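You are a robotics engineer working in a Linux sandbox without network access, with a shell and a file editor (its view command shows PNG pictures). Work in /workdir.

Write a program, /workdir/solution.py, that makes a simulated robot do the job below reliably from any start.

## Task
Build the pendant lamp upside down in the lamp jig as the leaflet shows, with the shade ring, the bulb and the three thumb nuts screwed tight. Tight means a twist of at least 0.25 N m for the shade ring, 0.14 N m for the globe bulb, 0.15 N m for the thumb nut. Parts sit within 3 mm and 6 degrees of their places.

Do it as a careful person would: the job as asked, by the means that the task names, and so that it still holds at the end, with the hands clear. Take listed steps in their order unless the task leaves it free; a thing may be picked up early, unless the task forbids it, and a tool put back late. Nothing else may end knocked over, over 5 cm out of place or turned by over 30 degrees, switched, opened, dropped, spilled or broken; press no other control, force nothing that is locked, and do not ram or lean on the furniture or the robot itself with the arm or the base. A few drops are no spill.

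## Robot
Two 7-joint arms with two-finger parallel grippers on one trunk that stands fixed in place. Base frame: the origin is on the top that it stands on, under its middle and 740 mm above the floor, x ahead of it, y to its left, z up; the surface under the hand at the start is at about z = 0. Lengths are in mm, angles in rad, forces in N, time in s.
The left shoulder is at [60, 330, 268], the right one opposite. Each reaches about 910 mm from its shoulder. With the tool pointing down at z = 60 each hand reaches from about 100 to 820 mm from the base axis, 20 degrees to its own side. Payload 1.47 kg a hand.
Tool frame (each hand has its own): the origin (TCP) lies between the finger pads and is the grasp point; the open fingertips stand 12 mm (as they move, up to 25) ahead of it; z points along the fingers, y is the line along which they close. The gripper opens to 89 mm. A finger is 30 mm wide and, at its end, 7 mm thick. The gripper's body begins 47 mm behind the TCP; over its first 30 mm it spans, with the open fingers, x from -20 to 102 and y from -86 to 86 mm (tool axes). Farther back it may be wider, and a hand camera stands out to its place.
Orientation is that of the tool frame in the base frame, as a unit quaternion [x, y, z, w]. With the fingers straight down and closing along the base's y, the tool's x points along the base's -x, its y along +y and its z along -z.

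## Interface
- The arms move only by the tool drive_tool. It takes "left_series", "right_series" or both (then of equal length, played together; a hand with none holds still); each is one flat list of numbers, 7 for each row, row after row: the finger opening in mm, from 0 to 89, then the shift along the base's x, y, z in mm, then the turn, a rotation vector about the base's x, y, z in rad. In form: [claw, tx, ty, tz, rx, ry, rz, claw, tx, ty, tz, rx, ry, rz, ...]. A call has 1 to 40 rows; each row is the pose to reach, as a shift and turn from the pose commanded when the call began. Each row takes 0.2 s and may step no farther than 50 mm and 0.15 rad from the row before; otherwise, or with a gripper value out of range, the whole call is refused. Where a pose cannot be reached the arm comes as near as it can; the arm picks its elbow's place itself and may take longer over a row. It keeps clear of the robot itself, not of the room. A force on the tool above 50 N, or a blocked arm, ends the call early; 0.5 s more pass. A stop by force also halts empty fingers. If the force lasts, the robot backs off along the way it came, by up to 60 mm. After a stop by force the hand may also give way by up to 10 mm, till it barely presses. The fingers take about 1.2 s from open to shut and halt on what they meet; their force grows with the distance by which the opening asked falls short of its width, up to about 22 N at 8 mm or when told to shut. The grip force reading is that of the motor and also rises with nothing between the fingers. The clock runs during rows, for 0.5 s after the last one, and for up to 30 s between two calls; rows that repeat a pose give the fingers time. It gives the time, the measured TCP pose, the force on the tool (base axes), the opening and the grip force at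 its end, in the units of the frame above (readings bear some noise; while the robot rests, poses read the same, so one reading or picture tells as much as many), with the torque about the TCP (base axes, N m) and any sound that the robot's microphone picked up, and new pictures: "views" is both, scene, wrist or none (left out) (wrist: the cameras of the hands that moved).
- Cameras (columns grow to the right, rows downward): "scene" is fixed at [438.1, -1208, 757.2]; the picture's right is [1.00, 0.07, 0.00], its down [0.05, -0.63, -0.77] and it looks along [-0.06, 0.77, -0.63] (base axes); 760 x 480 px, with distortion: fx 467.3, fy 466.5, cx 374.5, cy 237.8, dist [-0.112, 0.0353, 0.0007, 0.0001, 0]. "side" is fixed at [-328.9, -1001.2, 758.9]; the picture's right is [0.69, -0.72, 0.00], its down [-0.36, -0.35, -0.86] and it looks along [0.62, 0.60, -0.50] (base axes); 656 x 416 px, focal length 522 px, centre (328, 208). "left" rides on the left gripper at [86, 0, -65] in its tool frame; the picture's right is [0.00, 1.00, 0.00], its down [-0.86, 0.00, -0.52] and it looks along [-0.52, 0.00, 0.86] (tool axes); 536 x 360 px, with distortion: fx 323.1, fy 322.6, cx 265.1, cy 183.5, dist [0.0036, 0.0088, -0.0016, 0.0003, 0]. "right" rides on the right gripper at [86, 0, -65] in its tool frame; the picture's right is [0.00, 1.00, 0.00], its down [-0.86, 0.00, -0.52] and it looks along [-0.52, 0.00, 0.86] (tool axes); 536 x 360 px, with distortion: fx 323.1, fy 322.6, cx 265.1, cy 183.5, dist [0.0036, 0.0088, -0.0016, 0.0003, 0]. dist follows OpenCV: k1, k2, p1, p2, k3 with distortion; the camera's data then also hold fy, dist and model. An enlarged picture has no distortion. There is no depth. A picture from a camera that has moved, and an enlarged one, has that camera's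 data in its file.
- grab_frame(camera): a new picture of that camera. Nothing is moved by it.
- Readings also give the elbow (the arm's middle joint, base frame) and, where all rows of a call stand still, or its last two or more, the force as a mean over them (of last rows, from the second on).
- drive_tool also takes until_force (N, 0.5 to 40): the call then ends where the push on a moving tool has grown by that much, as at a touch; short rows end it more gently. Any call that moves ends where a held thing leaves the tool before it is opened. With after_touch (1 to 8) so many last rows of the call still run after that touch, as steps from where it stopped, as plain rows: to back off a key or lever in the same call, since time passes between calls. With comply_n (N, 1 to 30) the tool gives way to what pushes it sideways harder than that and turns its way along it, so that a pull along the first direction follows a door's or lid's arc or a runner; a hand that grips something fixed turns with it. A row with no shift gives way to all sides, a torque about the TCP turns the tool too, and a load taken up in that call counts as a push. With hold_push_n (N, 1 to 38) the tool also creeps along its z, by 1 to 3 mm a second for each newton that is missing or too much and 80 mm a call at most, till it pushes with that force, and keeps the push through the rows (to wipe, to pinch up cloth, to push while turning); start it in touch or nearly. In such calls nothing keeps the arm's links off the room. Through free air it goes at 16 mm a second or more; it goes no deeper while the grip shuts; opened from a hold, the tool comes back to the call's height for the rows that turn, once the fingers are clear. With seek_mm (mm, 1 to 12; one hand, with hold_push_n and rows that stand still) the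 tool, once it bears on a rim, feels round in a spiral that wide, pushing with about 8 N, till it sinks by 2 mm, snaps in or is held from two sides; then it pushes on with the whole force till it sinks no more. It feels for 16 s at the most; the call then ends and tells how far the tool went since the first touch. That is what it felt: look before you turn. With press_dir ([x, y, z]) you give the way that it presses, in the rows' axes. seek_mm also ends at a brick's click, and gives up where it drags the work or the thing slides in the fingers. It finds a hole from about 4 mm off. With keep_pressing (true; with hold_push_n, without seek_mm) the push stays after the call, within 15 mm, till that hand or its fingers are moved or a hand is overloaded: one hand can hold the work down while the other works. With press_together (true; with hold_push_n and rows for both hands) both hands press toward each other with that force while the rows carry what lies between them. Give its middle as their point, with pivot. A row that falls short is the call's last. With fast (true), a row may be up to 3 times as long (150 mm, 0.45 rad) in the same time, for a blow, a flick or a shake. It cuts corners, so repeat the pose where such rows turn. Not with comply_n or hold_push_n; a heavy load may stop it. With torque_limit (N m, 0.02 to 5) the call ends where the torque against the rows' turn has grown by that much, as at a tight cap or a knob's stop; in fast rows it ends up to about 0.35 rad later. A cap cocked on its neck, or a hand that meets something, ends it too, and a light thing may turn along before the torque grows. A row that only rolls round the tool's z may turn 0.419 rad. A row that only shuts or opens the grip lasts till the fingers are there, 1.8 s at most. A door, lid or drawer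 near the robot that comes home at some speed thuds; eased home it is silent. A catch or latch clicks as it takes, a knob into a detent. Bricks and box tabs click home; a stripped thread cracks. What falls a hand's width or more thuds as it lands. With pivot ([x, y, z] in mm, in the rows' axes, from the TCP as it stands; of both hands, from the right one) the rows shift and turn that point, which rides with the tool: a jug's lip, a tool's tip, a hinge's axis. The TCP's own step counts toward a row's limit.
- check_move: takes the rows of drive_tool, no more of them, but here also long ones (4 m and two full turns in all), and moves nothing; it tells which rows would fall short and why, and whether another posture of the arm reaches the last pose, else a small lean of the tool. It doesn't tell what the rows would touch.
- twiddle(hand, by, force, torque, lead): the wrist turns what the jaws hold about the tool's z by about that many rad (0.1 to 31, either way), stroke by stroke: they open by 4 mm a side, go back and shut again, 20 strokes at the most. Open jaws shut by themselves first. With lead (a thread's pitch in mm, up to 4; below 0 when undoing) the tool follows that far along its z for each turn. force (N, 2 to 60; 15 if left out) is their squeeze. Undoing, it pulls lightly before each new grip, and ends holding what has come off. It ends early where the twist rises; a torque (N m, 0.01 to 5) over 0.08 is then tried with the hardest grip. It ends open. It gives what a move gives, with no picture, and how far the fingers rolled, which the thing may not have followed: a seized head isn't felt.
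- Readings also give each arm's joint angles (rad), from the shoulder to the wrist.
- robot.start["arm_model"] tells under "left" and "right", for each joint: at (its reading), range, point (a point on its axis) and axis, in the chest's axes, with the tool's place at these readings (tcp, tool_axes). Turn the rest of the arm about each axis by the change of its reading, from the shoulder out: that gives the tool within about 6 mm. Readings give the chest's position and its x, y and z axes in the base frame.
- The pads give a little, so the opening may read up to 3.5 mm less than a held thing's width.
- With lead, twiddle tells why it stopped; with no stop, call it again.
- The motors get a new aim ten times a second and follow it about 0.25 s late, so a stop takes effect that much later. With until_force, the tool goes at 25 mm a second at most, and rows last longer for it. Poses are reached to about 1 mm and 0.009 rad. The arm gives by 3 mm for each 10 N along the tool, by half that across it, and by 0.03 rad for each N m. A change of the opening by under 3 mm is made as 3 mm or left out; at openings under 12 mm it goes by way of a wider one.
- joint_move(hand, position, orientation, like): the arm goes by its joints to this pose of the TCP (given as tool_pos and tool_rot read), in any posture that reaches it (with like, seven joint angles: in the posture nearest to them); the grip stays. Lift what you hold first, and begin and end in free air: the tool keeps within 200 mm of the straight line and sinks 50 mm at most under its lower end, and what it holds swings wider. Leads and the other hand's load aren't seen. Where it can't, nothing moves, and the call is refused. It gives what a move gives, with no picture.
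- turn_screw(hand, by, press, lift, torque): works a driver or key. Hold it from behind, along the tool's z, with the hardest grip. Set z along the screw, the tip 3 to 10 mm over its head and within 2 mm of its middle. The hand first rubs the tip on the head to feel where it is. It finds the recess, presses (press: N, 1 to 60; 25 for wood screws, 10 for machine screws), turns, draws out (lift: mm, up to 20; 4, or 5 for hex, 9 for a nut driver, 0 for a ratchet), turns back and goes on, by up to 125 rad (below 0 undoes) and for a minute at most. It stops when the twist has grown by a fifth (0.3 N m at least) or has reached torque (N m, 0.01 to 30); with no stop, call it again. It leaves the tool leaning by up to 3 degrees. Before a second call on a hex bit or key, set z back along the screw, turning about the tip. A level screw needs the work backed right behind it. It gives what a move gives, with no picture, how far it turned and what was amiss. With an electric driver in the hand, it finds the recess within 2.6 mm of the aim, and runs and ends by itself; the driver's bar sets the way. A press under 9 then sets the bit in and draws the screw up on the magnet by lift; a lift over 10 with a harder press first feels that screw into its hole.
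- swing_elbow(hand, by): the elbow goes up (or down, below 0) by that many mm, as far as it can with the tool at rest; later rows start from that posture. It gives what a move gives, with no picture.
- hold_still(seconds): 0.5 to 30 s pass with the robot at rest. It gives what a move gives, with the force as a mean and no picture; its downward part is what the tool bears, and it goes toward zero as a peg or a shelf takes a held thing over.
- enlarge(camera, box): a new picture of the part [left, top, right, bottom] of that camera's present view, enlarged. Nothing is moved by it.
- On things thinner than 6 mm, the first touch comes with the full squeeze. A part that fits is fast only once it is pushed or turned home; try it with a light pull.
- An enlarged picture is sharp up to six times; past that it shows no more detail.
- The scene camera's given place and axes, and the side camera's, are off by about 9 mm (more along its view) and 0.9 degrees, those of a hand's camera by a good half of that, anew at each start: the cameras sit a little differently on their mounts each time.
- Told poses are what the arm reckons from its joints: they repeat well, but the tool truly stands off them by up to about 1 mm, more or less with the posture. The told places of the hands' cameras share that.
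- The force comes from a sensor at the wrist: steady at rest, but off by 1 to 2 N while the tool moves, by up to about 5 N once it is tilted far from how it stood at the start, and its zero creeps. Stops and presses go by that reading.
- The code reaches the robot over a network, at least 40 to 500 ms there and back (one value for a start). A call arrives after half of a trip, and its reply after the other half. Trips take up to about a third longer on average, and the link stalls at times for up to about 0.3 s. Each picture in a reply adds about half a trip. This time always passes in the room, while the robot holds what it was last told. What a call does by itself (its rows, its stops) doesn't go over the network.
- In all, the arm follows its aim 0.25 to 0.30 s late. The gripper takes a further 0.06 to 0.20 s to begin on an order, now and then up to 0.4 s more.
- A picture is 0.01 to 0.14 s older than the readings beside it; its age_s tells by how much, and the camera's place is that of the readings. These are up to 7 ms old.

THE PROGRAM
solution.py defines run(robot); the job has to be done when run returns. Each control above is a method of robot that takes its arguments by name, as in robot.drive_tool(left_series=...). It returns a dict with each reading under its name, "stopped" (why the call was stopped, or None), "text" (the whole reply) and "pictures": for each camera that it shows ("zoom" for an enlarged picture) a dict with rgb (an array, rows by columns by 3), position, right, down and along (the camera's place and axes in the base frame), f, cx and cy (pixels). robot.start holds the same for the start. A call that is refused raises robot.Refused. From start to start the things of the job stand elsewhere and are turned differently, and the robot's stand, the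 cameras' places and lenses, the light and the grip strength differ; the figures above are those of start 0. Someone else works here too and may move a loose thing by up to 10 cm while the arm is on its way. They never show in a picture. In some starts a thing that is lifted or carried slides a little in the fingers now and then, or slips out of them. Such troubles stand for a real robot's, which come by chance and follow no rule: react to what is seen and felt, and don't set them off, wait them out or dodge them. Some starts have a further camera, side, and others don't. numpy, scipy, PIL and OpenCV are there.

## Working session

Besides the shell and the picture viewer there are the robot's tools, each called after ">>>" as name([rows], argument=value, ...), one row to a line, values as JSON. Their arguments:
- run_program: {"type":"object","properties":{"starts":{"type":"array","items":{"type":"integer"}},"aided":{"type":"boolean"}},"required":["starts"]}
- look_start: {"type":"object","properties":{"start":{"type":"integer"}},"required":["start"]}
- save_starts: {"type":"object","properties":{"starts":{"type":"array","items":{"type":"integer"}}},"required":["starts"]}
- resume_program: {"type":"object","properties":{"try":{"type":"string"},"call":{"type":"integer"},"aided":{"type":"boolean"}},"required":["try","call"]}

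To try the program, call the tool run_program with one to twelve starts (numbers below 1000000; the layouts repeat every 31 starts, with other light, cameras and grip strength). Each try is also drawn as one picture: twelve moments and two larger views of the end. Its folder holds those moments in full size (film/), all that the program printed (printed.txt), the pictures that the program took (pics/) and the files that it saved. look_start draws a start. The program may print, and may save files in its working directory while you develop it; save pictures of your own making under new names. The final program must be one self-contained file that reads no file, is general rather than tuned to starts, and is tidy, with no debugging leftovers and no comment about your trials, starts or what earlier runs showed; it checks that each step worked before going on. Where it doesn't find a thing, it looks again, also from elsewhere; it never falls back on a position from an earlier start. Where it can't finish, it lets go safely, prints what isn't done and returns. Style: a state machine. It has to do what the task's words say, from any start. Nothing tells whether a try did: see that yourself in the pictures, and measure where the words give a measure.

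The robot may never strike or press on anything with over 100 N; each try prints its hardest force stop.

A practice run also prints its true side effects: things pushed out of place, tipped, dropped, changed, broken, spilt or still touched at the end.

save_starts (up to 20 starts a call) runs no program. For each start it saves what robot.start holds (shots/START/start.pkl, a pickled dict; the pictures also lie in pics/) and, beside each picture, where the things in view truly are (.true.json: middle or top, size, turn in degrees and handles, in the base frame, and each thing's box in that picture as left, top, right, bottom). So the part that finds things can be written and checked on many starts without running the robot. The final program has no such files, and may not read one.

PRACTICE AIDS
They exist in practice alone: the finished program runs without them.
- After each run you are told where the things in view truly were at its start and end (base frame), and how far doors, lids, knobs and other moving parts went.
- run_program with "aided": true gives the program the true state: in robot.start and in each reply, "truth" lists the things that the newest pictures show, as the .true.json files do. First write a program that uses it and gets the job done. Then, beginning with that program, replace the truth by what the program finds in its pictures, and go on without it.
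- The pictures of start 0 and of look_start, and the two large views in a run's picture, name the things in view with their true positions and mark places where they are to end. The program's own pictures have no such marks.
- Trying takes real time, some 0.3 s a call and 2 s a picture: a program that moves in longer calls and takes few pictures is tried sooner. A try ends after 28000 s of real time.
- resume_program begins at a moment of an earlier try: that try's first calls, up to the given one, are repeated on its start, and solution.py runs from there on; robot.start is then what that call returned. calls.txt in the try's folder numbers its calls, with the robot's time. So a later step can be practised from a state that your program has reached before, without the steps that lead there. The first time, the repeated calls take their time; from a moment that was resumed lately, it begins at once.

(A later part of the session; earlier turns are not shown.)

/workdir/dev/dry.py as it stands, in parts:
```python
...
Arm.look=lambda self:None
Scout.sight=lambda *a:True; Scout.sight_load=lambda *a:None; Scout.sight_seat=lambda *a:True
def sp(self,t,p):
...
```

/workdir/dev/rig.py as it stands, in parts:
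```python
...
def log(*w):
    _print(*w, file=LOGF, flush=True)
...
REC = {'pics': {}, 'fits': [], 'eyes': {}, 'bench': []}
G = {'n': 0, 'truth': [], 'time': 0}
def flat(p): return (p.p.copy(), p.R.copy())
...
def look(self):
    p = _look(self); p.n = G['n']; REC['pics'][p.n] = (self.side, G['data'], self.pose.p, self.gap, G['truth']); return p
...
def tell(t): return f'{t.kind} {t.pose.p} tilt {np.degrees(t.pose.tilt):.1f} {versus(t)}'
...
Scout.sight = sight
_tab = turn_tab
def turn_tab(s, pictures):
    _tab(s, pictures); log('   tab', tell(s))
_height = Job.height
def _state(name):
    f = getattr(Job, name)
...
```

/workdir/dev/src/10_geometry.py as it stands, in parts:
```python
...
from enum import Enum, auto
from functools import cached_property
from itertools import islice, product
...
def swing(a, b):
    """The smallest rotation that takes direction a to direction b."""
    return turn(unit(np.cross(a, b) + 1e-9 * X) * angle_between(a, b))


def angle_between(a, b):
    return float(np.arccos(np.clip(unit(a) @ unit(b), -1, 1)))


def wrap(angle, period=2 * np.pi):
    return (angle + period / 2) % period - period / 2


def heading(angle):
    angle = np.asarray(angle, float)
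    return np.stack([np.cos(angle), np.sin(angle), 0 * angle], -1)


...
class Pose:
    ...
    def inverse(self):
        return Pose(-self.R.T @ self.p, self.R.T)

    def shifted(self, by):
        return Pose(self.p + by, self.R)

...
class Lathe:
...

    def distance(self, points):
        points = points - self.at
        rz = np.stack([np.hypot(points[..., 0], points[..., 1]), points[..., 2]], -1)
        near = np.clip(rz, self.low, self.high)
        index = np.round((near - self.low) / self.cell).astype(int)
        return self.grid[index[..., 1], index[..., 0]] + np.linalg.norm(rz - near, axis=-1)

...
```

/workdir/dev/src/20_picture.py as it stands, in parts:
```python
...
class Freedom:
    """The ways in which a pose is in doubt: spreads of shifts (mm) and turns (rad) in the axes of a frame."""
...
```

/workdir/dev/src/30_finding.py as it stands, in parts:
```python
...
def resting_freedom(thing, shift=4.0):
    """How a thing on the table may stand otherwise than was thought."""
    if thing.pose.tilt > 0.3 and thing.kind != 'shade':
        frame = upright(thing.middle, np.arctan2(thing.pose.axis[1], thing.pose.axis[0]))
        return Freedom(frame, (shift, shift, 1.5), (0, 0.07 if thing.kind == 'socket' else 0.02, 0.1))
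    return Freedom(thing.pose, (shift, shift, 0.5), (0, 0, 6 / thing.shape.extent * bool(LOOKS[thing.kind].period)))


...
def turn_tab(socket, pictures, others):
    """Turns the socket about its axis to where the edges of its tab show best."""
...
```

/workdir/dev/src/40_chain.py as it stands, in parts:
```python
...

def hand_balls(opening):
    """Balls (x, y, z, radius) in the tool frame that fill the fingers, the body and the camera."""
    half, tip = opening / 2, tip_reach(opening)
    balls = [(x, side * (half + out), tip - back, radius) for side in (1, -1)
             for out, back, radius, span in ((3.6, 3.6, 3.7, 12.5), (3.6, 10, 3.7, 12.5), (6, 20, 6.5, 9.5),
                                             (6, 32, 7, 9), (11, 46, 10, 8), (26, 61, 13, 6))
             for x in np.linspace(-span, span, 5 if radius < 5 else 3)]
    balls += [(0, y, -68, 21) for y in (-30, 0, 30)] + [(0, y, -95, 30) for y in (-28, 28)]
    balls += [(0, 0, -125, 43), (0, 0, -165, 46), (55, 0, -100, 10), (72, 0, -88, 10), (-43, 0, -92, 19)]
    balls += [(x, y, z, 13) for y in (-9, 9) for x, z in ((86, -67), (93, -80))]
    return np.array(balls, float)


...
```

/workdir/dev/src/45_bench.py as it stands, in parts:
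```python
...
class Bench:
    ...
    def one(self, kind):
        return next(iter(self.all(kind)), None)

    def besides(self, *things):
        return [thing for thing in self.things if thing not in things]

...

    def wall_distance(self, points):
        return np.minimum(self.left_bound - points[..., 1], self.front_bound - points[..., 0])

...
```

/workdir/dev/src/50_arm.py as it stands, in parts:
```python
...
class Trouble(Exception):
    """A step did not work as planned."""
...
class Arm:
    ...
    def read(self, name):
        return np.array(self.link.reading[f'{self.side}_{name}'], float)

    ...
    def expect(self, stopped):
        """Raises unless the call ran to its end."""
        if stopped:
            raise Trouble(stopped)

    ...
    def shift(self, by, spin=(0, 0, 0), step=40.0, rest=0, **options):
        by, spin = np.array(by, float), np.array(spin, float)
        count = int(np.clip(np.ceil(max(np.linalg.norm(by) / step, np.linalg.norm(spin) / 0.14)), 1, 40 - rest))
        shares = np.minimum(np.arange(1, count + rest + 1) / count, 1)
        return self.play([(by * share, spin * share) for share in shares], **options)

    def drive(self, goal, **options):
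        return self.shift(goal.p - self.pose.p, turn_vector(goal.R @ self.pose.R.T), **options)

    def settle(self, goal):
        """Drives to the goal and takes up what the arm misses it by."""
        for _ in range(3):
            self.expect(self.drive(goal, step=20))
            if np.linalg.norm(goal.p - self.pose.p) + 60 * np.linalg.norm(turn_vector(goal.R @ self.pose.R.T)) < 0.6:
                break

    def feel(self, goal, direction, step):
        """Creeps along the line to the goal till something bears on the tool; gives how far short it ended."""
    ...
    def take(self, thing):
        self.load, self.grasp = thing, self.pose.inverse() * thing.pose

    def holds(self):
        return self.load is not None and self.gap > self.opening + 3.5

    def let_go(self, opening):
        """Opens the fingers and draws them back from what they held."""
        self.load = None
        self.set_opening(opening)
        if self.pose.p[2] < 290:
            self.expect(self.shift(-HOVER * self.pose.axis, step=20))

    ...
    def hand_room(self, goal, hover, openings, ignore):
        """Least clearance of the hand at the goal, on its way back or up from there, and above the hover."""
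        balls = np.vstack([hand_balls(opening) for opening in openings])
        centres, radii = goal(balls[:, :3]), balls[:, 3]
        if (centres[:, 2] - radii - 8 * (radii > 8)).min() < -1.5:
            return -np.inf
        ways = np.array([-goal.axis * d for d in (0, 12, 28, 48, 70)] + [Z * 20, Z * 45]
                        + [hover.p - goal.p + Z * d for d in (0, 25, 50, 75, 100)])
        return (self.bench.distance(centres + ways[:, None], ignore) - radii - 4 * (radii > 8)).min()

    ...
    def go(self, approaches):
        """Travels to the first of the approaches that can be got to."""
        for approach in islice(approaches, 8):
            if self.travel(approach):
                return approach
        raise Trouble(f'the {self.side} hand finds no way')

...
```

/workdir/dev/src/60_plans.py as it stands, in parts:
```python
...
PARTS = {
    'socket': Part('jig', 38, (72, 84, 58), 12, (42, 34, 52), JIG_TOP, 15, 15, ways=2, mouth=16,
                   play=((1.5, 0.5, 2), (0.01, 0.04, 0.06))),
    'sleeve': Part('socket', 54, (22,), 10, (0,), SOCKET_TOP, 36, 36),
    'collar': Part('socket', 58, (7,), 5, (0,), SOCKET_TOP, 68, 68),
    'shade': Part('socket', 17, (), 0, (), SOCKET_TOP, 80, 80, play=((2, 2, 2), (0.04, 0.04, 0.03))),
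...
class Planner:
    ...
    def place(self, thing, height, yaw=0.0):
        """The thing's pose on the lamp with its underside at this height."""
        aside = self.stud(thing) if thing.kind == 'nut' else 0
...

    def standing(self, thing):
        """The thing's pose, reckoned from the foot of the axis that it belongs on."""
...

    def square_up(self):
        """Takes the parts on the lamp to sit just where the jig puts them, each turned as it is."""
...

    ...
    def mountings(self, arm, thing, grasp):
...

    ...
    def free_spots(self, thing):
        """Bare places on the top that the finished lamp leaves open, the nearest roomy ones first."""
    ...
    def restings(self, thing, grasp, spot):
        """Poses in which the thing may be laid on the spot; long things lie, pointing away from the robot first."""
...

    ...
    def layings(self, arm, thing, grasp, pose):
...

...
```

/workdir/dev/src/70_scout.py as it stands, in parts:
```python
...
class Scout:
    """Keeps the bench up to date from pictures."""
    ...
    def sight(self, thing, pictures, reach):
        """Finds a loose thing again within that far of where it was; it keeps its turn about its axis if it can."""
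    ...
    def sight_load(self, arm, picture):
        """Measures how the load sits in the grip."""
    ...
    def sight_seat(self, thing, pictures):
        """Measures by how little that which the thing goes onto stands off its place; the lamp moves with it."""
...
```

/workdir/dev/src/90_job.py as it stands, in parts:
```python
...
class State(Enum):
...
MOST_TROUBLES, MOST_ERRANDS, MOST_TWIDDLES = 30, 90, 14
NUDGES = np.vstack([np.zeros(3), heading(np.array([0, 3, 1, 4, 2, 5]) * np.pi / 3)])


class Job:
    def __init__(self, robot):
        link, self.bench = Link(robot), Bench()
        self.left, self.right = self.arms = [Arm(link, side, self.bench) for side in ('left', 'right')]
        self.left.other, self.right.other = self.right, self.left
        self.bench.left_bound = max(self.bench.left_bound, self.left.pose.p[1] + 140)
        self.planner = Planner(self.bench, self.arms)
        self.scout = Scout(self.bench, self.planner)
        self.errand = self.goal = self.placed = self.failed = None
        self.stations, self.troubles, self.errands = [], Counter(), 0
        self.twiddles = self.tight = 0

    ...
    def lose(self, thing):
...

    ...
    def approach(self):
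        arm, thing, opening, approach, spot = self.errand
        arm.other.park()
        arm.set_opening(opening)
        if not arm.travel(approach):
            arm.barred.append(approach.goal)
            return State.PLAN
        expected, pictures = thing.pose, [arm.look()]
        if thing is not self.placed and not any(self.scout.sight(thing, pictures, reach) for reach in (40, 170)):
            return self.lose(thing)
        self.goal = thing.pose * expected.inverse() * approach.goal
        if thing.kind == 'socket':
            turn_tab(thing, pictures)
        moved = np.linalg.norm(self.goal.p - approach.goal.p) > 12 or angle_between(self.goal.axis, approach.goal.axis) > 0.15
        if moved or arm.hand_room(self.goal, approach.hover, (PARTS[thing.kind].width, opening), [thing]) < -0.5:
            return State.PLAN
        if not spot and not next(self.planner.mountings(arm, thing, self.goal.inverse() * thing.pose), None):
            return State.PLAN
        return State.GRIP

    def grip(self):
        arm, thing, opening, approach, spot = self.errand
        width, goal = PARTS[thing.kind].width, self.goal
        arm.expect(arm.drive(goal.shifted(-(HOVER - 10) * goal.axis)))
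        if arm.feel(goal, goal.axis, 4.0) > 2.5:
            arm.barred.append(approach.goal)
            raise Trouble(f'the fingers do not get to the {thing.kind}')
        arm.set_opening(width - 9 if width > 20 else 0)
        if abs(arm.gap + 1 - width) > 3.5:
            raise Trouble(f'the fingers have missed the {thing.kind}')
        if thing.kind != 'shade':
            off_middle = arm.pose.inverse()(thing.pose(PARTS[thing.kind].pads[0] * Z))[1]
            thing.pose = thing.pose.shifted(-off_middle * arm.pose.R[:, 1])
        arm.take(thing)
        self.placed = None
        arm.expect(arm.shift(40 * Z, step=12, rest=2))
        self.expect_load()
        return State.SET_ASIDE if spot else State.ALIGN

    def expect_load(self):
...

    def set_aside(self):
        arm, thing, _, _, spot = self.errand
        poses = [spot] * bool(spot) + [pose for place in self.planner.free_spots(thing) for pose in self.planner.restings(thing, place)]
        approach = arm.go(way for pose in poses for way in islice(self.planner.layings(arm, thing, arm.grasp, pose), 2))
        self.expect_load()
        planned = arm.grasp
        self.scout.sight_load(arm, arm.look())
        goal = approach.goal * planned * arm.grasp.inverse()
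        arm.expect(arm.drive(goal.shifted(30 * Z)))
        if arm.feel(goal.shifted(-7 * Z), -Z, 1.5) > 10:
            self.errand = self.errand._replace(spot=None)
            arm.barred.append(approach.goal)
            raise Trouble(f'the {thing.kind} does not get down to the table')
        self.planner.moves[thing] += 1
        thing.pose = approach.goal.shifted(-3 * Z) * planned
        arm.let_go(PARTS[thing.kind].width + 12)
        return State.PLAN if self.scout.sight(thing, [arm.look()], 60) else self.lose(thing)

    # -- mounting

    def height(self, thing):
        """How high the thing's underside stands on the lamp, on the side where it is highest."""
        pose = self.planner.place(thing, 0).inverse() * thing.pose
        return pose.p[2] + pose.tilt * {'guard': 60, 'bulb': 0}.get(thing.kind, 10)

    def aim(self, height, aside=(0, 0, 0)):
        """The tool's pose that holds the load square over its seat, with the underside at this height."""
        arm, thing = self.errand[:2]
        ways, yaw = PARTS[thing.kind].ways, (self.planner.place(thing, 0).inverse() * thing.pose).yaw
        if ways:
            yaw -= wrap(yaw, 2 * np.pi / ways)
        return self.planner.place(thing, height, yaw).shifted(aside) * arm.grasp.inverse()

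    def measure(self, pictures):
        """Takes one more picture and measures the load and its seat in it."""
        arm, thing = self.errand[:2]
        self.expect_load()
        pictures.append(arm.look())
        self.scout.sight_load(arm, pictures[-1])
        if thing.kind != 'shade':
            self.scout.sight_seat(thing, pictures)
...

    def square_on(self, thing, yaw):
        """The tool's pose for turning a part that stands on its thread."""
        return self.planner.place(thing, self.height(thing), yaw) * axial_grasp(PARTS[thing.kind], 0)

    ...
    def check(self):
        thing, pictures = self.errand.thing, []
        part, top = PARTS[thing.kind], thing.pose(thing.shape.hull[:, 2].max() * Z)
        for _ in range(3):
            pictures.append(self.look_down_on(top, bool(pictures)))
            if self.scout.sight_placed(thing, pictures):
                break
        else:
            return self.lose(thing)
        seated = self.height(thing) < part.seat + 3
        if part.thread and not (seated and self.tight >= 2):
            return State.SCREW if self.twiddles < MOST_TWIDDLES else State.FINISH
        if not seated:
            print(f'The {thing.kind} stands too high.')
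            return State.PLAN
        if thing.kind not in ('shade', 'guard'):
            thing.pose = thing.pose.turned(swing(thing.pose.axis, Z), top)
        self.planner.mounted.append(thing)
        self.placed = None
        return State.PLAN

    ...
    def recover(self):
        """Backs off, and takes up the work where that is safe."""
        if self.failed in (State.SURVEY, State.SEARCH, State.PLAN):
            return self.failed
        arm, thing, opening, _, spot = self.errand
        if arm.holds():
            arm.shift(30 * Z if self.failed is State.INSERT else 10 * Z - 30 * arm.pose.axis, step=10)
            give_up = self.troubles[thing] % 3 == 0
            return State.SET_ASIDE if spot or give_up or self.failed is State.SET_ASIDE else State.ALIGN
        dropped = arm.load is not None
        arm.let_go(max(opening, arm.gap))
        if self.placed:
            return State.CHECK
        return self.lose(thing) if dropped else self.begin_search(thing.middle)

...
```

View /workdir/pics/m.png

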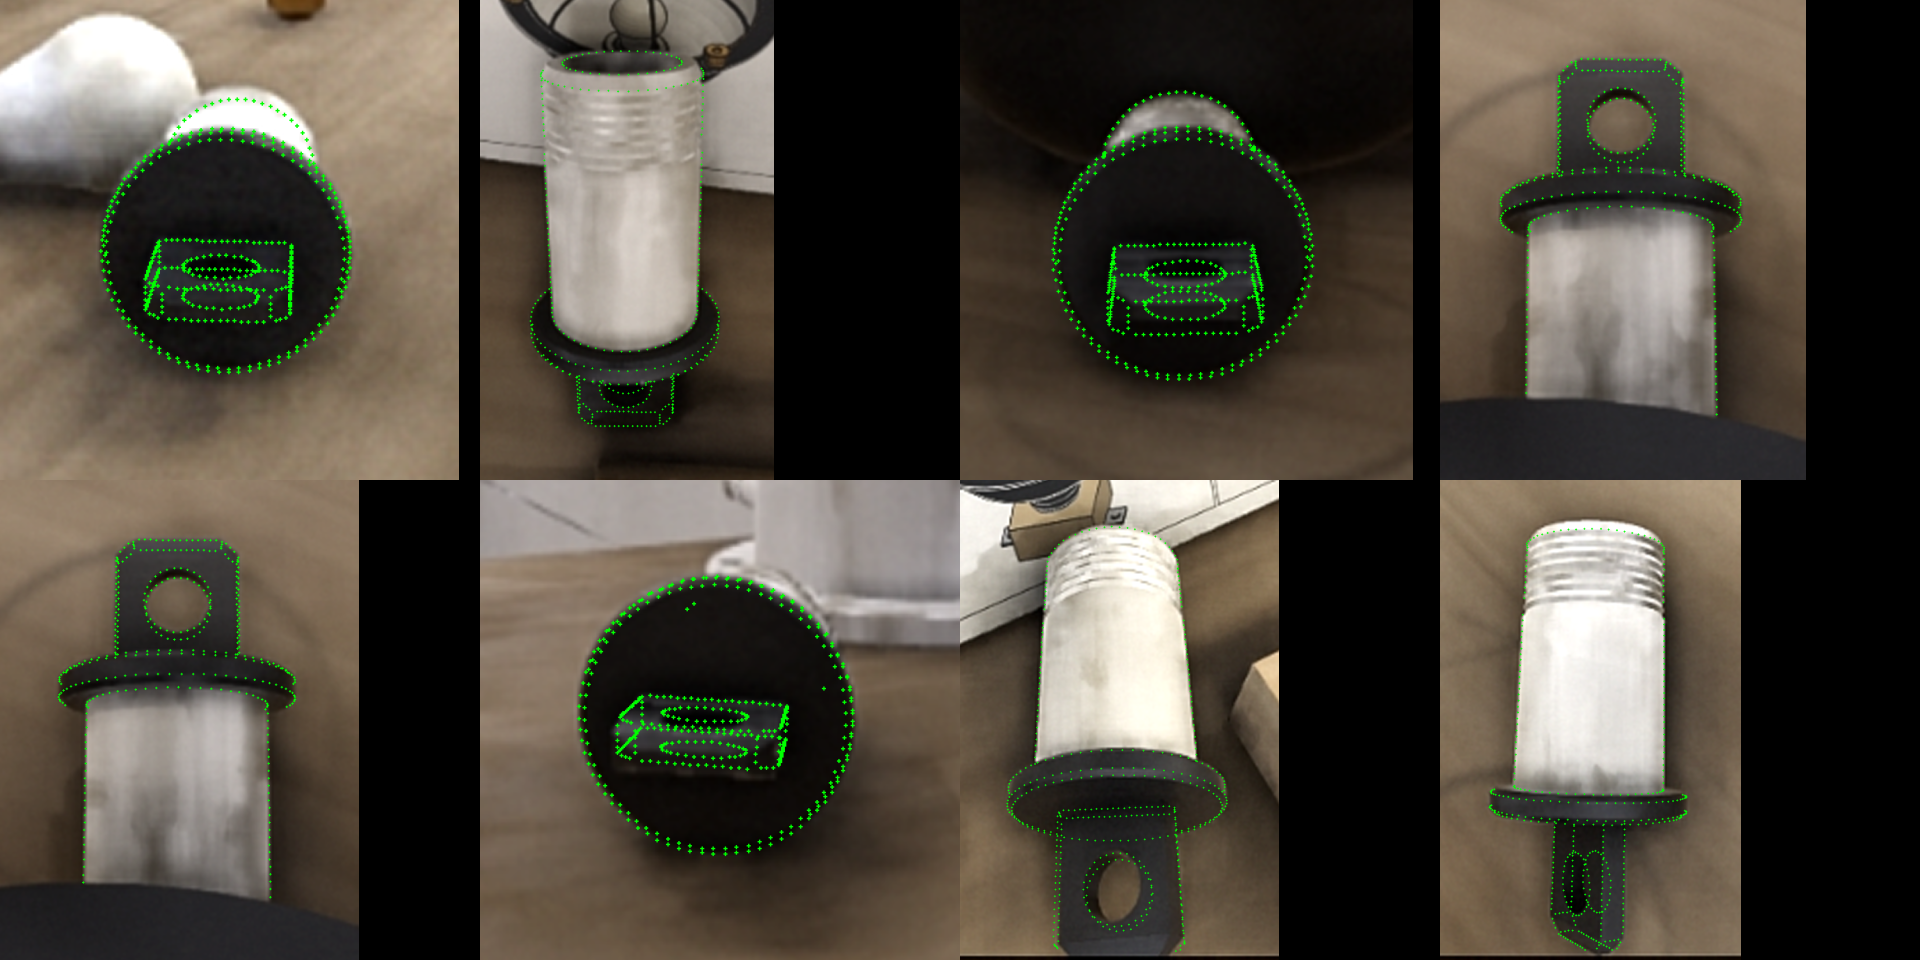

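```bash
cd /workdir/dev; cat > ed.py <<'E'
def sub(f,a,b):
    f='/workdir/dev/'+f; s=open(f).read(); assert s.count(a)==1,(f,a,s.count(a)); open(f,'w').write(s.replace(a,b))
def between(f,a,b,new):
    f='/workdir/dev/'+f; s=open(f).read(); i=s.index(a); j=s.index(b,i) if b else len(s); open(f,'w').write(s[:i]+new+s[j:])
E
python3 - <<'E'
exec(open('/workdir/dev/ed.py').read())
sub('src/30_finding.py',"Freedom(frame, (shift, shift, 1.5), (0, 0.07 if thing.kind == 'socket' else 0.02, 0.1))","Freedom(frame, (shift, shift, 1.0), (0, 0.07 if thing.pose.tilt < 1.25 else 0.01, 0.1))")
f='src/90_job.py'
sub(f,"NUDGES = np.vstack([np.zeros(3), heading(np.array([0, 3, 1, 4, 2, 5]) * np.pi / 3)])\n","")
sub(f,"self.errand = self.goal = self.placed = self.failed = None","self.errand = self.goal = self.first_grasp = self.placed = self.failed = None")
sub(f,"""        if thing is not self.placed and not any(self.scout.sight(thing, pictures, reach) for reach in (40, 170)):
            return self.lose(thing)
        self.goal = thing.pose * expected.inverse() * approach.goal
        if thing.kind == 'socket':
            turn_tab(thing, pictures)
""","""        if thing is not self.placed and not self.scout.sight(thing, pictures, 150):
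            return self.lose(thing)
        seen = thing.pose
        if thing.kind == 'socket':
            seen = Pose(seen.p, swing(expected.axis, seen.axis) @ expected.R)
        self.goal = seen * expected.inverse() * approach.goal
""")
sub(f,"""        arm.take(thing)
        self.placed = None
""","""        arm.take(thing)
        self.first_grasp, self.placed = arm.grasp, None
""")
between(f,"    def set_aside(self):","    def square_on(",'''    def set_aside(self):
        """Lays the load down just as it was taken up; if it has tipped in the grip, the table rights it."""
        arm, thing, _, _, spot = self.errand
        planner, grasp = self.planner, self.first_grasp
        poses = [spot] * bool(spot) + [pose for place in planner.free_spots(thing) for pose in planner.restings(thing, grasp, place)]
        goal = arm.go(way for pose in poses for way in islice(planner.layings(arm, thing, grasp, pose), 2)).goal
        self.expect_load()
        arm.expect(arm.drive(goal.shifted(30 * Z)))
        if arm.feel(goal.shifted(-7 * Z), -Z, 1.5) > 11 + 3 * self.troubles[thing]:
            self.errand = self.errand._replace(spot=None)
            arm.barred.append(goal)
            raise Trouble(f'the {thing.kind} does not get down to the table')
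        planner.moves[thing] += 1
        thing.pose = goal.shifted(-3 * Z) * grasp
        arm.let_go(PARTS[thing.kind].width + 12)
        return State.PLAN if self.scout.sight(thing, [arm.look()], 100) else self.lose(thing)

    # -- mounting

    def height(self, thing):
        """How high the thing's underside stands on the lamp, toward the side where it is highest."""
        pose = self.planner.standing(thing)
        return pose.p[2] + 0.75 * PARTS[thing.kind].mouth * pose.tilt

    def aim(self, height, aside=(0, 0, 0), twist=0.0):
        """The tool's pose that holds the load square over its seat, with the underside at this height."""
        arm, thing = self.errand[:2]
        ways, yaw = PARTS[thing.kind].ways, self.planner.standing(thing).yaw
        if ways:
            yaw += twist - wrap(yaw, 2 * np.pi / ways)
        return self.planner.place(thing, height, yaw).shifted(aside) * arm.grasp.inverse()

    def measure_load(self):
        """Takes a picture, which it gives, and sees in it how the load sits in the grip."""
        arm, thing = self.errand[:2]
        self.expect_load()
        picture = arm.look()
        self.scout.sight_load(arm, picture)
        if angle_between(self.first_grasp.axis, arm.grasp.axis) > 0.16 or np.linalg.norm(self.first_grasp.p - arm.grasp.p) > 14:
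            raise Trouble(f'the {thing.kind} has slid in the grip')
        return picture

    def align(self):
        arm, thing = self.errand[:2]
        pictures = []
        if thing.kind == 'socket':
            turn_tab(thing, [self.measure_load()], [])
            arm.take(thing)
        arm.go(self.planner.mountings(arm, thing, arm.grasp))
        for _ in range(2):
            if pictures:
                arm.expect(arm.drive(self.aim(PARTS[thing.kind].entry + 22), step=20))
            pictures.append(self.measure_load())
            if thing.kind != 'shade':
                self.scout.sight_seat(thing, pictures)
        return State.INSERT

    def nudges(self):
        """Shifts and twists to try, wider after each trouble; the camera is least sure along its line of sight."""
        arm, thing = self.errand[:2]
        part, size = PARTS[thing.kind], (2.2 if thing.kind == 'shade' else 1.2) * (1 + 0.7 * (self.troubles[thing] % 3))
        twists = [sign * size / part.mouth for sign in (0, 1, -1)] if part.ways else [0]
        return [(0 * Z, twist) for twist in twists] + [(size * heading(arm.pose.yaw + k * np.pi / 3), 0) for k in (0, 3, 1, 4, 2, 5)]

    def lower(self, height, enough, nudge):
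        """Lowers the load toward this height; tells whether it has got far enough."""
        arm, thing = self.errand[:2]
        arm.feel(self.aim(height, *nudge), -Z, 0.7 if thing.kind == 'shade' or self.height(thing) - height < 15 else 1.5)
        self.measure_load()
        return self.height(thing) < enough

    def insert(self):
        arm, thing = self.errand[:2]
        part, nudges = PARTS[thing.kind], self.nudges()
        enough = (part.entry + part.stop) / 2 if part.thread else part.stop + 3.5
        while nudges:
            nudge = nudges.pop(0)
            arm.settle(self.aim(part.entry + 4, *nudge))
            if self.lower(part.entry - 4, part.entry - 1.8, nudge) and self.lower(part.stop - 3, enough, nudge):
                self.placed, self.twiddles, self.tight = thing, 0, 0
                arm.let_go(44 if thing.kind == 'shade' else part.width + 10)
                return State.CHECK
            if self.planner.standing(thing).tilt > 0.05:
                nudges.sort(key=lambda other: other[0] @ thing.pose.axis)
            self.lift_off()
        raise Trouble(f'the {thing.kind} does not go on')

    def lift_off(self):
        """Draws the load straight up till it is clear of the lamp."""
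        arm, thing = self.errand[:2]
        arm.expect(arm.shift(max(PARTS[thing.kind].entry + 4 - self.planner.standing(thing).p[2], 1) * Z, step=6))

''')
between(f,"        if thing.kind not in ('shade', 'guard'):\n            thing.pose = thing.pose.turned","        self.planner.mounted.append","")
between(f,"        if arm.holds():\n            arm.shift(30 * Z if self.failed","        dropped =",'''        if arm.holds():
            if self.failed is State.INSERT:
                self.lift_off()
            arm.shift(20 * Z, step=10)
            return State.ALIGN if self.failed is State.INSERT and self.troubles[thing] % 3 else State.SET_ASIDE
''')
sub(f,"arm, thing, opening, _, spot = self.errand\n        if arm.holds","arm, thing, opening, _, _ = self.errand\n        if arm.holds")
E
sed -n '/def approach/,/def grip/p' src/90_job.py; sed -n '/def check/,$p' src/90_job.py
```

```text
    def approach(self):
        arm, thing, opening, approach, spot = self.errand
        arm.other.park()
        arm.set_opening(opening)
        if not arm.travel(approach):
            arm.barred.append(approach.goal)
            return State.PLAN
        expected, pictures = thing.pose, [arm.look()]
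        if thing is not self.placed and not self.scout.sight(thing, pictures, 150):
            return self.lose(thing)
        seen = thing.pose
        if thing.kind == 'socket':
            seen = Pose(seen.p, swing(expected.axis, seen.axis) @ expected.R)
        self.goal = seen * expected.inverse() * approach.goal
        moved = np.linalg.norm(self.goal.p - approach.goal.p) > 12 or angle_between(self.goal.axis, approach.goal.axis) > 0.15
        if moved or arm.hand_room(self.goal, approach.hover, (PARTS[thing.kind].width, opening), [thing]) < -0.5:
            return State.PLAN
        if not spot and not next(self.planner.mountings(arm, thing, self.goal.inverse() * thing.pose), None):
            return State.PLAN
        return State.GRIP

    def grip(self):
    def check(self):
        thing, pictures = self.errand.thing, []
        part, top = PARTS[thing.kind], thing.pose(thing.shape.hull[:, 2].max() * Z)
        for _ in range(3):
            pictures.append(self.look_down_on(top, bool(pictures)))
            if self.scout.sight_placed(thing, pictures):
                break
        else:
            return self.lose(thing)
        seated = self.height(thing) < part.seat + 3
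        if part.thread and not (seated and self.tight >= 2):
            return State.SCREW if self.twiddles < MOST_TWIDDLES else State.FINISH
        if not seated:
            print(f'The {thing.kind} stands too high.')
            return State.PLAN
        self.planner.mounted.append(thing)
        self.placed = None
        return State.PLAN

    def screw(self):
        arm, thing = self.errand[:2]
        part, self.twiddles = PARTS[thing.kind], self.twiddles + 1
        goal = self.square_on(thing, (arm.pose.inverse() * self.square_on(thing, 0)).yaw)
        lean = (thing.pose(part.pads[0] * Z) - goal.p) * (X + Y)
        arm.set_opening(part.width + 12 + 2 * np.linalg.norm(lean))
        if np.linalg.norm(lean) > 3:
            goals = [self.square_on(thing, yaw) for yaw in YAWS]
            goal = arm.go(arm.approaches([(abs(lean @ goal.R[:, 0]), goal) for goal in goals], back=HOVER)).goal
        arm.expect(arm.drive(goal.shifted(-50 * goal.axis)))
        if arm.feel(goal, goal.axis, 4.0) > 2.5:
            raise Trouble(f'the fingers do not get round the {thing.kind}')
        arm.settle(goal)
        thread, top = part.thread, arm.pose.p[2]
        if self.tight >= 2:
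            arm.act('twiddle', hand=arm.side, by=-4, force=thread.squeeze, lead=-thread.lead)
            self.tight = 0
        stopped = arm.act('twiddle', hand=arm.side, by=31, force=thread.squeeze, torque=thread.torque, lead=thread.lead)
        self.tight = self.tight + 1 if stopped and 'torque asked for' in stopped else 0
        thing.pose = self.planner.place(thing, max(self.height(thing) - top + arm.pose.p[2], part.seat))
        arm.let_go(part.width + 12)
        return State.CHECK

    # -- trouble and the end

    def recover(self):
        """Backs off, and takes up the work where that is safe."""
        if self.failed in (State.SURVEY, State.SEARCH, State.PLAN):
            return self.failed
        arm, thing, opening, _, _ = self.errand
        if arm.holds():
            if self.failed is State.INSERT:
                self.lift_off()
            arm.shift(20 * Z, step=10)
            return State.ALIGN if self.failed is State.INSERT and self.troubles[thing] % 3 else State.SET_ASIDE
        dropped = arm.load is not None
        arm.let_go(max(opening, arm.gap))
        if self.placed:
            return State.CHECK
        return self.lose(thing) if dropped else self.begin_search(thing.middle)

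    def finish(self):
        for arm in self.arms:
            with suppress(Trouble):
                if arm.holds():
                    self.set_aside()
            with suppress(Trouble):
                if arm.holds():
                    arm.feel(arm.pose.shifted(-arm.pose.p[2] * Z), -Z, 3.0)
                    arm.let_go(arm.gap + 14)
        for arm in sorted(self.arms, key=lambda arm: arm.parked):
            with suppress(Trouble):
                arm.park()
        undone = ORDER[len(self.planner.mounted):]
        print(f'Not done: {", ".join(undone)}.' if undone else 'The lamp is built.')
        return State.DONE


def run(robot):
    Job(robot).run()
```

```bash
cd /workdir/dev; python3 - <<'E'
exec(open('/workdir/dev/ed.py').read())
between('rig.py',"_tab = turn_tab","_height =",'''_seat = Scout.sight_seat
def sight_seat(self, thing, pictures):
    G['q'] = []; self.planner.square_up(); base = self.bench.one(PARTS[thing.kind].onto); before = self.planner.place(thing, PARTS[thing.kind].entry).p
    start = flat(base.pose); _seat(self, thing, pictures)
    REC.setdefault('seats', []).append(dict(state=G.get('state'), kind=thing.kind, start=start, end=flat(base.pose), pics=[p.n for p in pictures], things=[(o.kind, flat(o.pose), o is thing) for o in self.bench.things], place=flat(self.planner.place(thing, 0))))
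    log(f'   seat{len(REC["seats"]) - 1}@{pictures[-1].n}', G['q'][0], 'moved', self.planner.place(thing, PARTS[thing.kind].entry).p - before, tell(base), f'yaw {np.degrees(base.pose.yaw):.1f}')
Scout.sight_seat = sight_seat
_lower = Job.lower
def lower(self, height, enough, nudge):
    ok = _lower(self, height, enough, nudge); log('   lower', height, nudge[0], round(nudge[1], 2), 'height', round(self.height(self.errand.thing), 1), 'ok' if ok else 'SHORT'); return ok
Job.lower = lower
''')
sub('rig.py',"_height = Job.height\n","")
sub('dry.py',"Scout.sight_load=lambda *a:None; Scout.sight_seat=lambda *a:True","Scout.sight_load=lambda *a:None; Scout.sight_seat=lambda s,*a:s.planner.square_up()")
E
cat dryall.sh; python3 -m cProfile -o /tmp/p.prof dry.py 0 10; python3 -c "
import pstats; pstats.Stats('/tmp/p.prof').sort_stats('cumtime').print_stats(45)" | cut -c1-150 | tail -48
```

```text
cd /workdir; (python3 dev/dry.py $(seq 0 2 30) > /tmp/a.txt 2>&1 & python3 dev/dry.py $(seq 1 2 30) > /tmp/b.txt 2>&1; wait)
cat /tmp/a.txt /tmp/b.txt | grep -v "^START\|lamp is built" | sed 's/  */ /g' | cut -c1-240 | uniq -c | head -90
START 0
The lamp is built.
0 errands 16 sim 845 cpu 89 via [0] barred [0, 0]
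START 10
NOROUTE left shade [414. 161. 109.]->[431. -33. 241.] q0 [ 0.77  0.03  0.01  2.49 -0.96  0.96 -2.36] q1 [ 0.54  0.04 -0.02  2.11  0.9   0.99 -0.26] tops [409, 412, 415, 406] [[84.0, 84.0], [45.0, 45.0]]
NOROUTE left None [460. 350. 370.]->[ 206. -353.  101.] q0 [-0.05 -0.26 -0.    1.9  -0.    1.5   2.57] q1 [0.86 0.85 0.54 1.42 0.12 0.73 1.9 ] tops [415, 415, 460, 101] [[84.0, 65.0], [45.0, 7.0]]
The lamp is built.
10 errands 19 sim 889 cpu 88 via [1] barred [1, 0]
   ncalls  tottime  percall  cumtime  percall filename:lineno(function)
    550/1    0.014    0.000  177.298  177.298 {built-in method builtins.exec}
        1    0.000    0.000  177.298  177.298 dry.py:1(<module>)
        2    0.003    0.001  176.174   88.087 /workdir/dev/src/90_job.py:39(run)
     1574    0.493    0.000  127.278    0.081 /workdir/dev/src/50_arm.py:209(approaches)
       35    0.001    0.000  125.415    3.583 /workdir/dev/src/90_job.py:101(plan)
       33    0.006    0.000  125.411    3.800 /workdir/dev/src/60_plans.py:228(next_errand)
10970/8356    0.006    0.000  114.635    0.014 {built-in method builtins.next}
    44614    3.181    0.000   98.304    0.002 /workdir/dev/src/50_arm.py:165(hand_room)
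      738    0.041    0.000   96.317    0.131 /workdir/dev/src/60_plans.py:153(takings)
    60297   16.082    0.000   90.347    0.001 /workdir/dev/src/45_bench.py:39(distance)
       84    0.055    0.001   77.506    0.923 /workdir/dev/src/60_plans.py:161(effort)
   309899    2.401    0.000   46.362    0.000 /workdir/dev/src/10_geometry.py:262(distance)
   309899    1.407    0.000   43.961    0.000 /workdir/dev/src/10_geometry.py:245(distance)
  3386242   43.397    0.000   43.397    0.000 {method 'reduce' of 'numpy.ufunc' objects}
       98    0.003    0.000   42.344    0.432 /workdir/dev/src/50_arm.py:300(travel)
       98    0.011    0.000   42.051    0.429 dry.py:38(route)
       98    0.023    0.000   41.826    0.427 /workdir/dev/src/50_arm.py:274(route)
       47    0.035    0.001   37.330    0.794 /workdir/dev/src/60_plans.py:166(to_mount)
       61    0.001    0.000   37.138    0.609 /workdir/dev/src/50_arm.py:319(go)
    14325    7.931    0.001   35.623    0.002 /workdir/dev/src/50_arm.py:152(arm_room)
     2180    0.056    0.000   32.639    0.015 /workdir/dev/src/50_arm.py:228(clearances)
     4154    0.225    0.000   31.719    0.008 /workdir/dev/src/50_arm.py:236(can_swing)
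       22    0.002    0.000   31.103    1.414 /workdir/dev/src/90_job.py:197(align)
    14182    0.728    0.000   25.826    0.002 /workdir/dev/src/50_arm.py:177(postures)
       11    0.000    0.000   22.215    2.020 /workdir/dev/src/60_plans.py:222(to_free)
       22    0.000    0.000   22.214    1.010 /workdir/dev/src/60_plans.py:226(<genexpr>)
       11    0.008    0.001   22.214    2.019 /workdir/dev/src/60_plans.py:201(to_set_aside)
   302279    9.184    0.000   21.195    0.000 /workdir/dev/src/10_geometry.py:127(distance)
   110975   15.325    0.000   20.858    0.000 /workdir/dev/src/40_chain.py:48(forward)
   105733    4.007    0.000   17.687    0.000 /workdir/dev/src/40_chain.py:22(hand_balls)
    10779    2.110    0.000   17.576    0.002 /workdir/dev/src/40_chain.py:61(solve)
   210759    6.069    0.000   15.661    0.000 /workdir/dev/src/10_geometry.py:178(distance)
       33    0.003    0.000   12.203    0.370 /workdir/dev/src/90_job.py:111(approach)
      400    0.046    0.000    9.905    0.025 /workdir/dev/src/50_arm.py:250(ascent)
     1300    0.070    0.000    9.311    0.007 /workdir/dev/src/40_chain.py:82(postures)
    18685    0.577    0.000    9.267    0.000 /workdir/dev/src/50_arm.py:146(bulk)
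     6568    0.207    0.000    8.882    0.001 /workdir/dev/src/50_arm.py:192(follow)
   336880    0.195    0.000    7.617    0.000 {method 'max' of 'numpy.ndarray' objects}
      392    0.005    0.000    7.531    0.019 /workdir/dev/src/50_arm.py:280(<genexpr>)
    18685    0.705    0.000    4.463    0.000 /workdir/dev/src/40_chain.py:105(link_balls)
```

```bash
cd /workdir/dev; python3 - <<'E'
exec(open('/workdir/dev/ed.py').read())
between('src/45_bench.py',"    def distance(self","    def wall_distance",'''    def distance(self, points, ignore=(), most=130.0):
        """Distance to the nearest thing, up to this much."""
        flat = points.reshape(-1, 3)
        distance, low, high = np.full(len(flat), most), flat.min(0), flat.max(0)
        for thing in self.besides(*ignore):
            middle, reach = thing.middle, thing.shape.extent + most
            if np.linalg.norm(middle - np.clip(middle, low, high)) < reach:
                near = np.flatnonzero((flat - middle) ** 2 @ np.ones(3) < reach ** 2)
                distance[near] = np.minimum(distance[near], thing.distance(flat[near]))
        return distance.reshape(points.shape[:-1])

''')
sub('src/40_chain.py',"def hand_balls(opening):","@cache\ndef hand_balls(opening):")
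sub('src/10_geometry.py',"import cached_property","import cache, cached_property")
sub('src/50_arm.py',"self.bench.distance(centres + ways[:, None], ignore)","self.bench.distance(centres + ways[:, None], ignore, 64.0)")
E
time bash dryall.sh
```

```text
Still running in the background as job /tmp/bash_jobs.1000/4e0f9ee75985 (pid 6992).
```

```bash
cat /tmp/bash_jobs.1000/4e0f9ee75985/stdout /tmp/bash_jobs.1000/4e0f9ee75985/stderr
```

```text
      1 0 errands 16 sim 845 cpu 35 via [0] barred [0, 0]
      1 NOROUTE left shade [463. 194. 109.]->[431. -33. 241.] q0 [ 0.57 0.02 0.02 2.52 -1.18 0.78 -2.47] q1 [ 0.54 0.04 -0.02 2.11 0.9 0.99 -0.26] tops [334, 367, 385, 406] [[84.0, 84.0], [45.0, 45.0]]
      1 2 errands 17 sim 844 cpu 49 via [1] barred [0, 0]
      1 4 errands 17 sim 897 cpu 40 via [7] barred [0, 0]
      1 NOROUTE left None [ 290. -308. 111.]->[ 236. -252. 72.] q0 [ 1.07 0.88 0.27 1.1 -0.22 1.19 -2.62] q1 [ 1.12 0.5 0.28 2.09 -2.17 0.69 2.49] tops [261, 261, 261, 102] [[84.0, 56.0], [45.0, 1.0]]
      1 6 errands 18 sim 870 cpu 40 via [7] barred [1, 0]
      1 NOROUTE right None [ 372. -344. 105.]->[ 296. -422. 72.] q0 [ 0.05 -0.12 0.04 2.54 -0.26 1.01 -0.53] q1 [-0.89 0.64 -0.43 2.61 -1.97 -1.22 -0.18] tops [120, None, None, 417] [[4.0, 84.0], [45.0, 45.0]]
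      1 APPROACH: the right hand finds no way
     11 SEARCH: the right hand finds no way
      1 APPROACH: the right hand finds no way
     11 SEARCH: the right hand finds no way
      1 APPROACH: the right hand finds no way
      5 SEARCH: the right hand finds no way
      1 Not done: bulb, guard, nut, nut, nut.
      1 8 errands 25 sim 397 cpu 182 via [8] barred [0, 12]
      1 NOROUTE left shade [414. 161. 109.]->[431. -33. 241.] q0 [ 0.77 0.03 0.01 2.49 -0.96 0.96 -2.36] q1 [ 0.54 0.04 -0.02 2.11 0.9 0.99 -0.26] tops [409, 412, 415, 406] [[84.0, 84.0], [45.0, 45.0]]
      1 NOROUTE left None [460. 350. 370.]->[ 206. -353. 101.] q0 [-0.05 -0.26 -0. 1.9 -0. 1.5 2.57] q1 [0.86 0.85 0.54 1.42 0.12 0.73 1.9 ] tops [415, 415, 460, 101] [[84.0, 65.0], [45.0, 7.0]]
      1 10 errands 19 sim 889 cpu 54 via [9] barred [1, 0]
      1 NOROUTE left None [ 405. -130. 206.]->[ 216. -242. 72.] q0 [ 0.93 0.37 0. 1.62 0. 1.15 -0.38] q1 [ 1.41 0.46 0.01 2.13 -2.13 0.62 2.58] tops [416, 416, 416, 87] [[84.0, 63.0], [45.0, 19.0]]
      1 12 errands 17 sim 848 cpu 30 via [10] barred [1, 0]
      1 14 errands 15 sim 829 cpu 26 via [12] barred [0, 0]
      1 16 errands 17 sim 884 cpu 37 via [14] barred [0, 0]
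      1 18 errands 15 sim 811 cpu 26 via [15] barred [0, 0]
      1 20 errands 17 sim 871 cpu 32 via [17] barred [0, 0]
      1 22 errands 18 sim 893 cpu 39 via [18] barred [0, 0]
      1 24 errands 14 sim 780 cpu 26 via [18] barred [0, 0]
      1 26 errands 16 sim 842 cpu 35 via [20] barred [0, 0]
      1 28 errands 16 sim 840 cpu 34 via [22] barred [0, 0]
      1 30 errands 18 sim 884 cpu 35 via [22] barred [0, 0]
      1 1 errands 17 sim 864 cpu 28 via [1] barred [0, 0]
      1 3 errands 17 sim 867 cpu 34 via [1] barred [0, 0]
      1 5 errands 17 sim 851 cpu 37 via [1] barred [0, 0]
      1 7 errands 18 sim 881 cpu 34 via [1] barred [0, 0]
      1 NOROUTE left None [460. 350. 370.]->[ 216. -243. 72.] q0 [-0.05 -0.26 -0. 1.9 -0. 1.5 -2.41] q1 [ 1.41 0.46 0.01 2.12 -2.13 0.62 2.58] tops [415, 415, 460, 87] [[84.0, 63.0], [45.0, 17.0]]
      1 9 errands 19 sim 889 cpu 41 via [2] barred [1, 0]
      1 NOROUTE left None [ 405. -130. 206.]->[ 216. -255. 72.] q0 [0.93 0.37 0. 1.62 0. 1.15 0.4 ] q1 [ 1.41 0.49 0.01 2.08 -2.1 0.62 2.56] tops [416, 416, 416, 87] [[84.0, 63.0], [45.0, 7.0]]
      1 11 errands 18 sim 897 cpu 32 via [4] barred [1, 0]
      1 13 errands 15 sim 810 cpu 26 via [4] barred [0, 0]
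      1 Not done: socket, sleeve, collar, shade, washer, ring, bulb, guard, nut, nut, nut.
      1 15 errands 1 sim 45 cpu 3 via [4] barred [0, 0]
      1 17 errands 15 sim 806 cpu 29 via [5] barred [0, 0]
      1 19 errands 20 sim 919 cpu 39 via [8] barred [1, 0]
      1 21 errands 17 sim 867 cpu 29 via [8] barred [0, 0]
      1 23 errands 16 sim 836 cpu 29 via [9] barred [0, 0]
      1 25 errands 15 sim 826 cpu 21 via [9] barred [0, 0]
      1 27 errands 16 sim 833 cpu 34 via [10] barred [0, 0]
      1 29 errands 16 sim 823 cpu 30 via [10] barred [0, 0]

real	12m1.121s
user	19m12.936s
sys	0m3.320s
```

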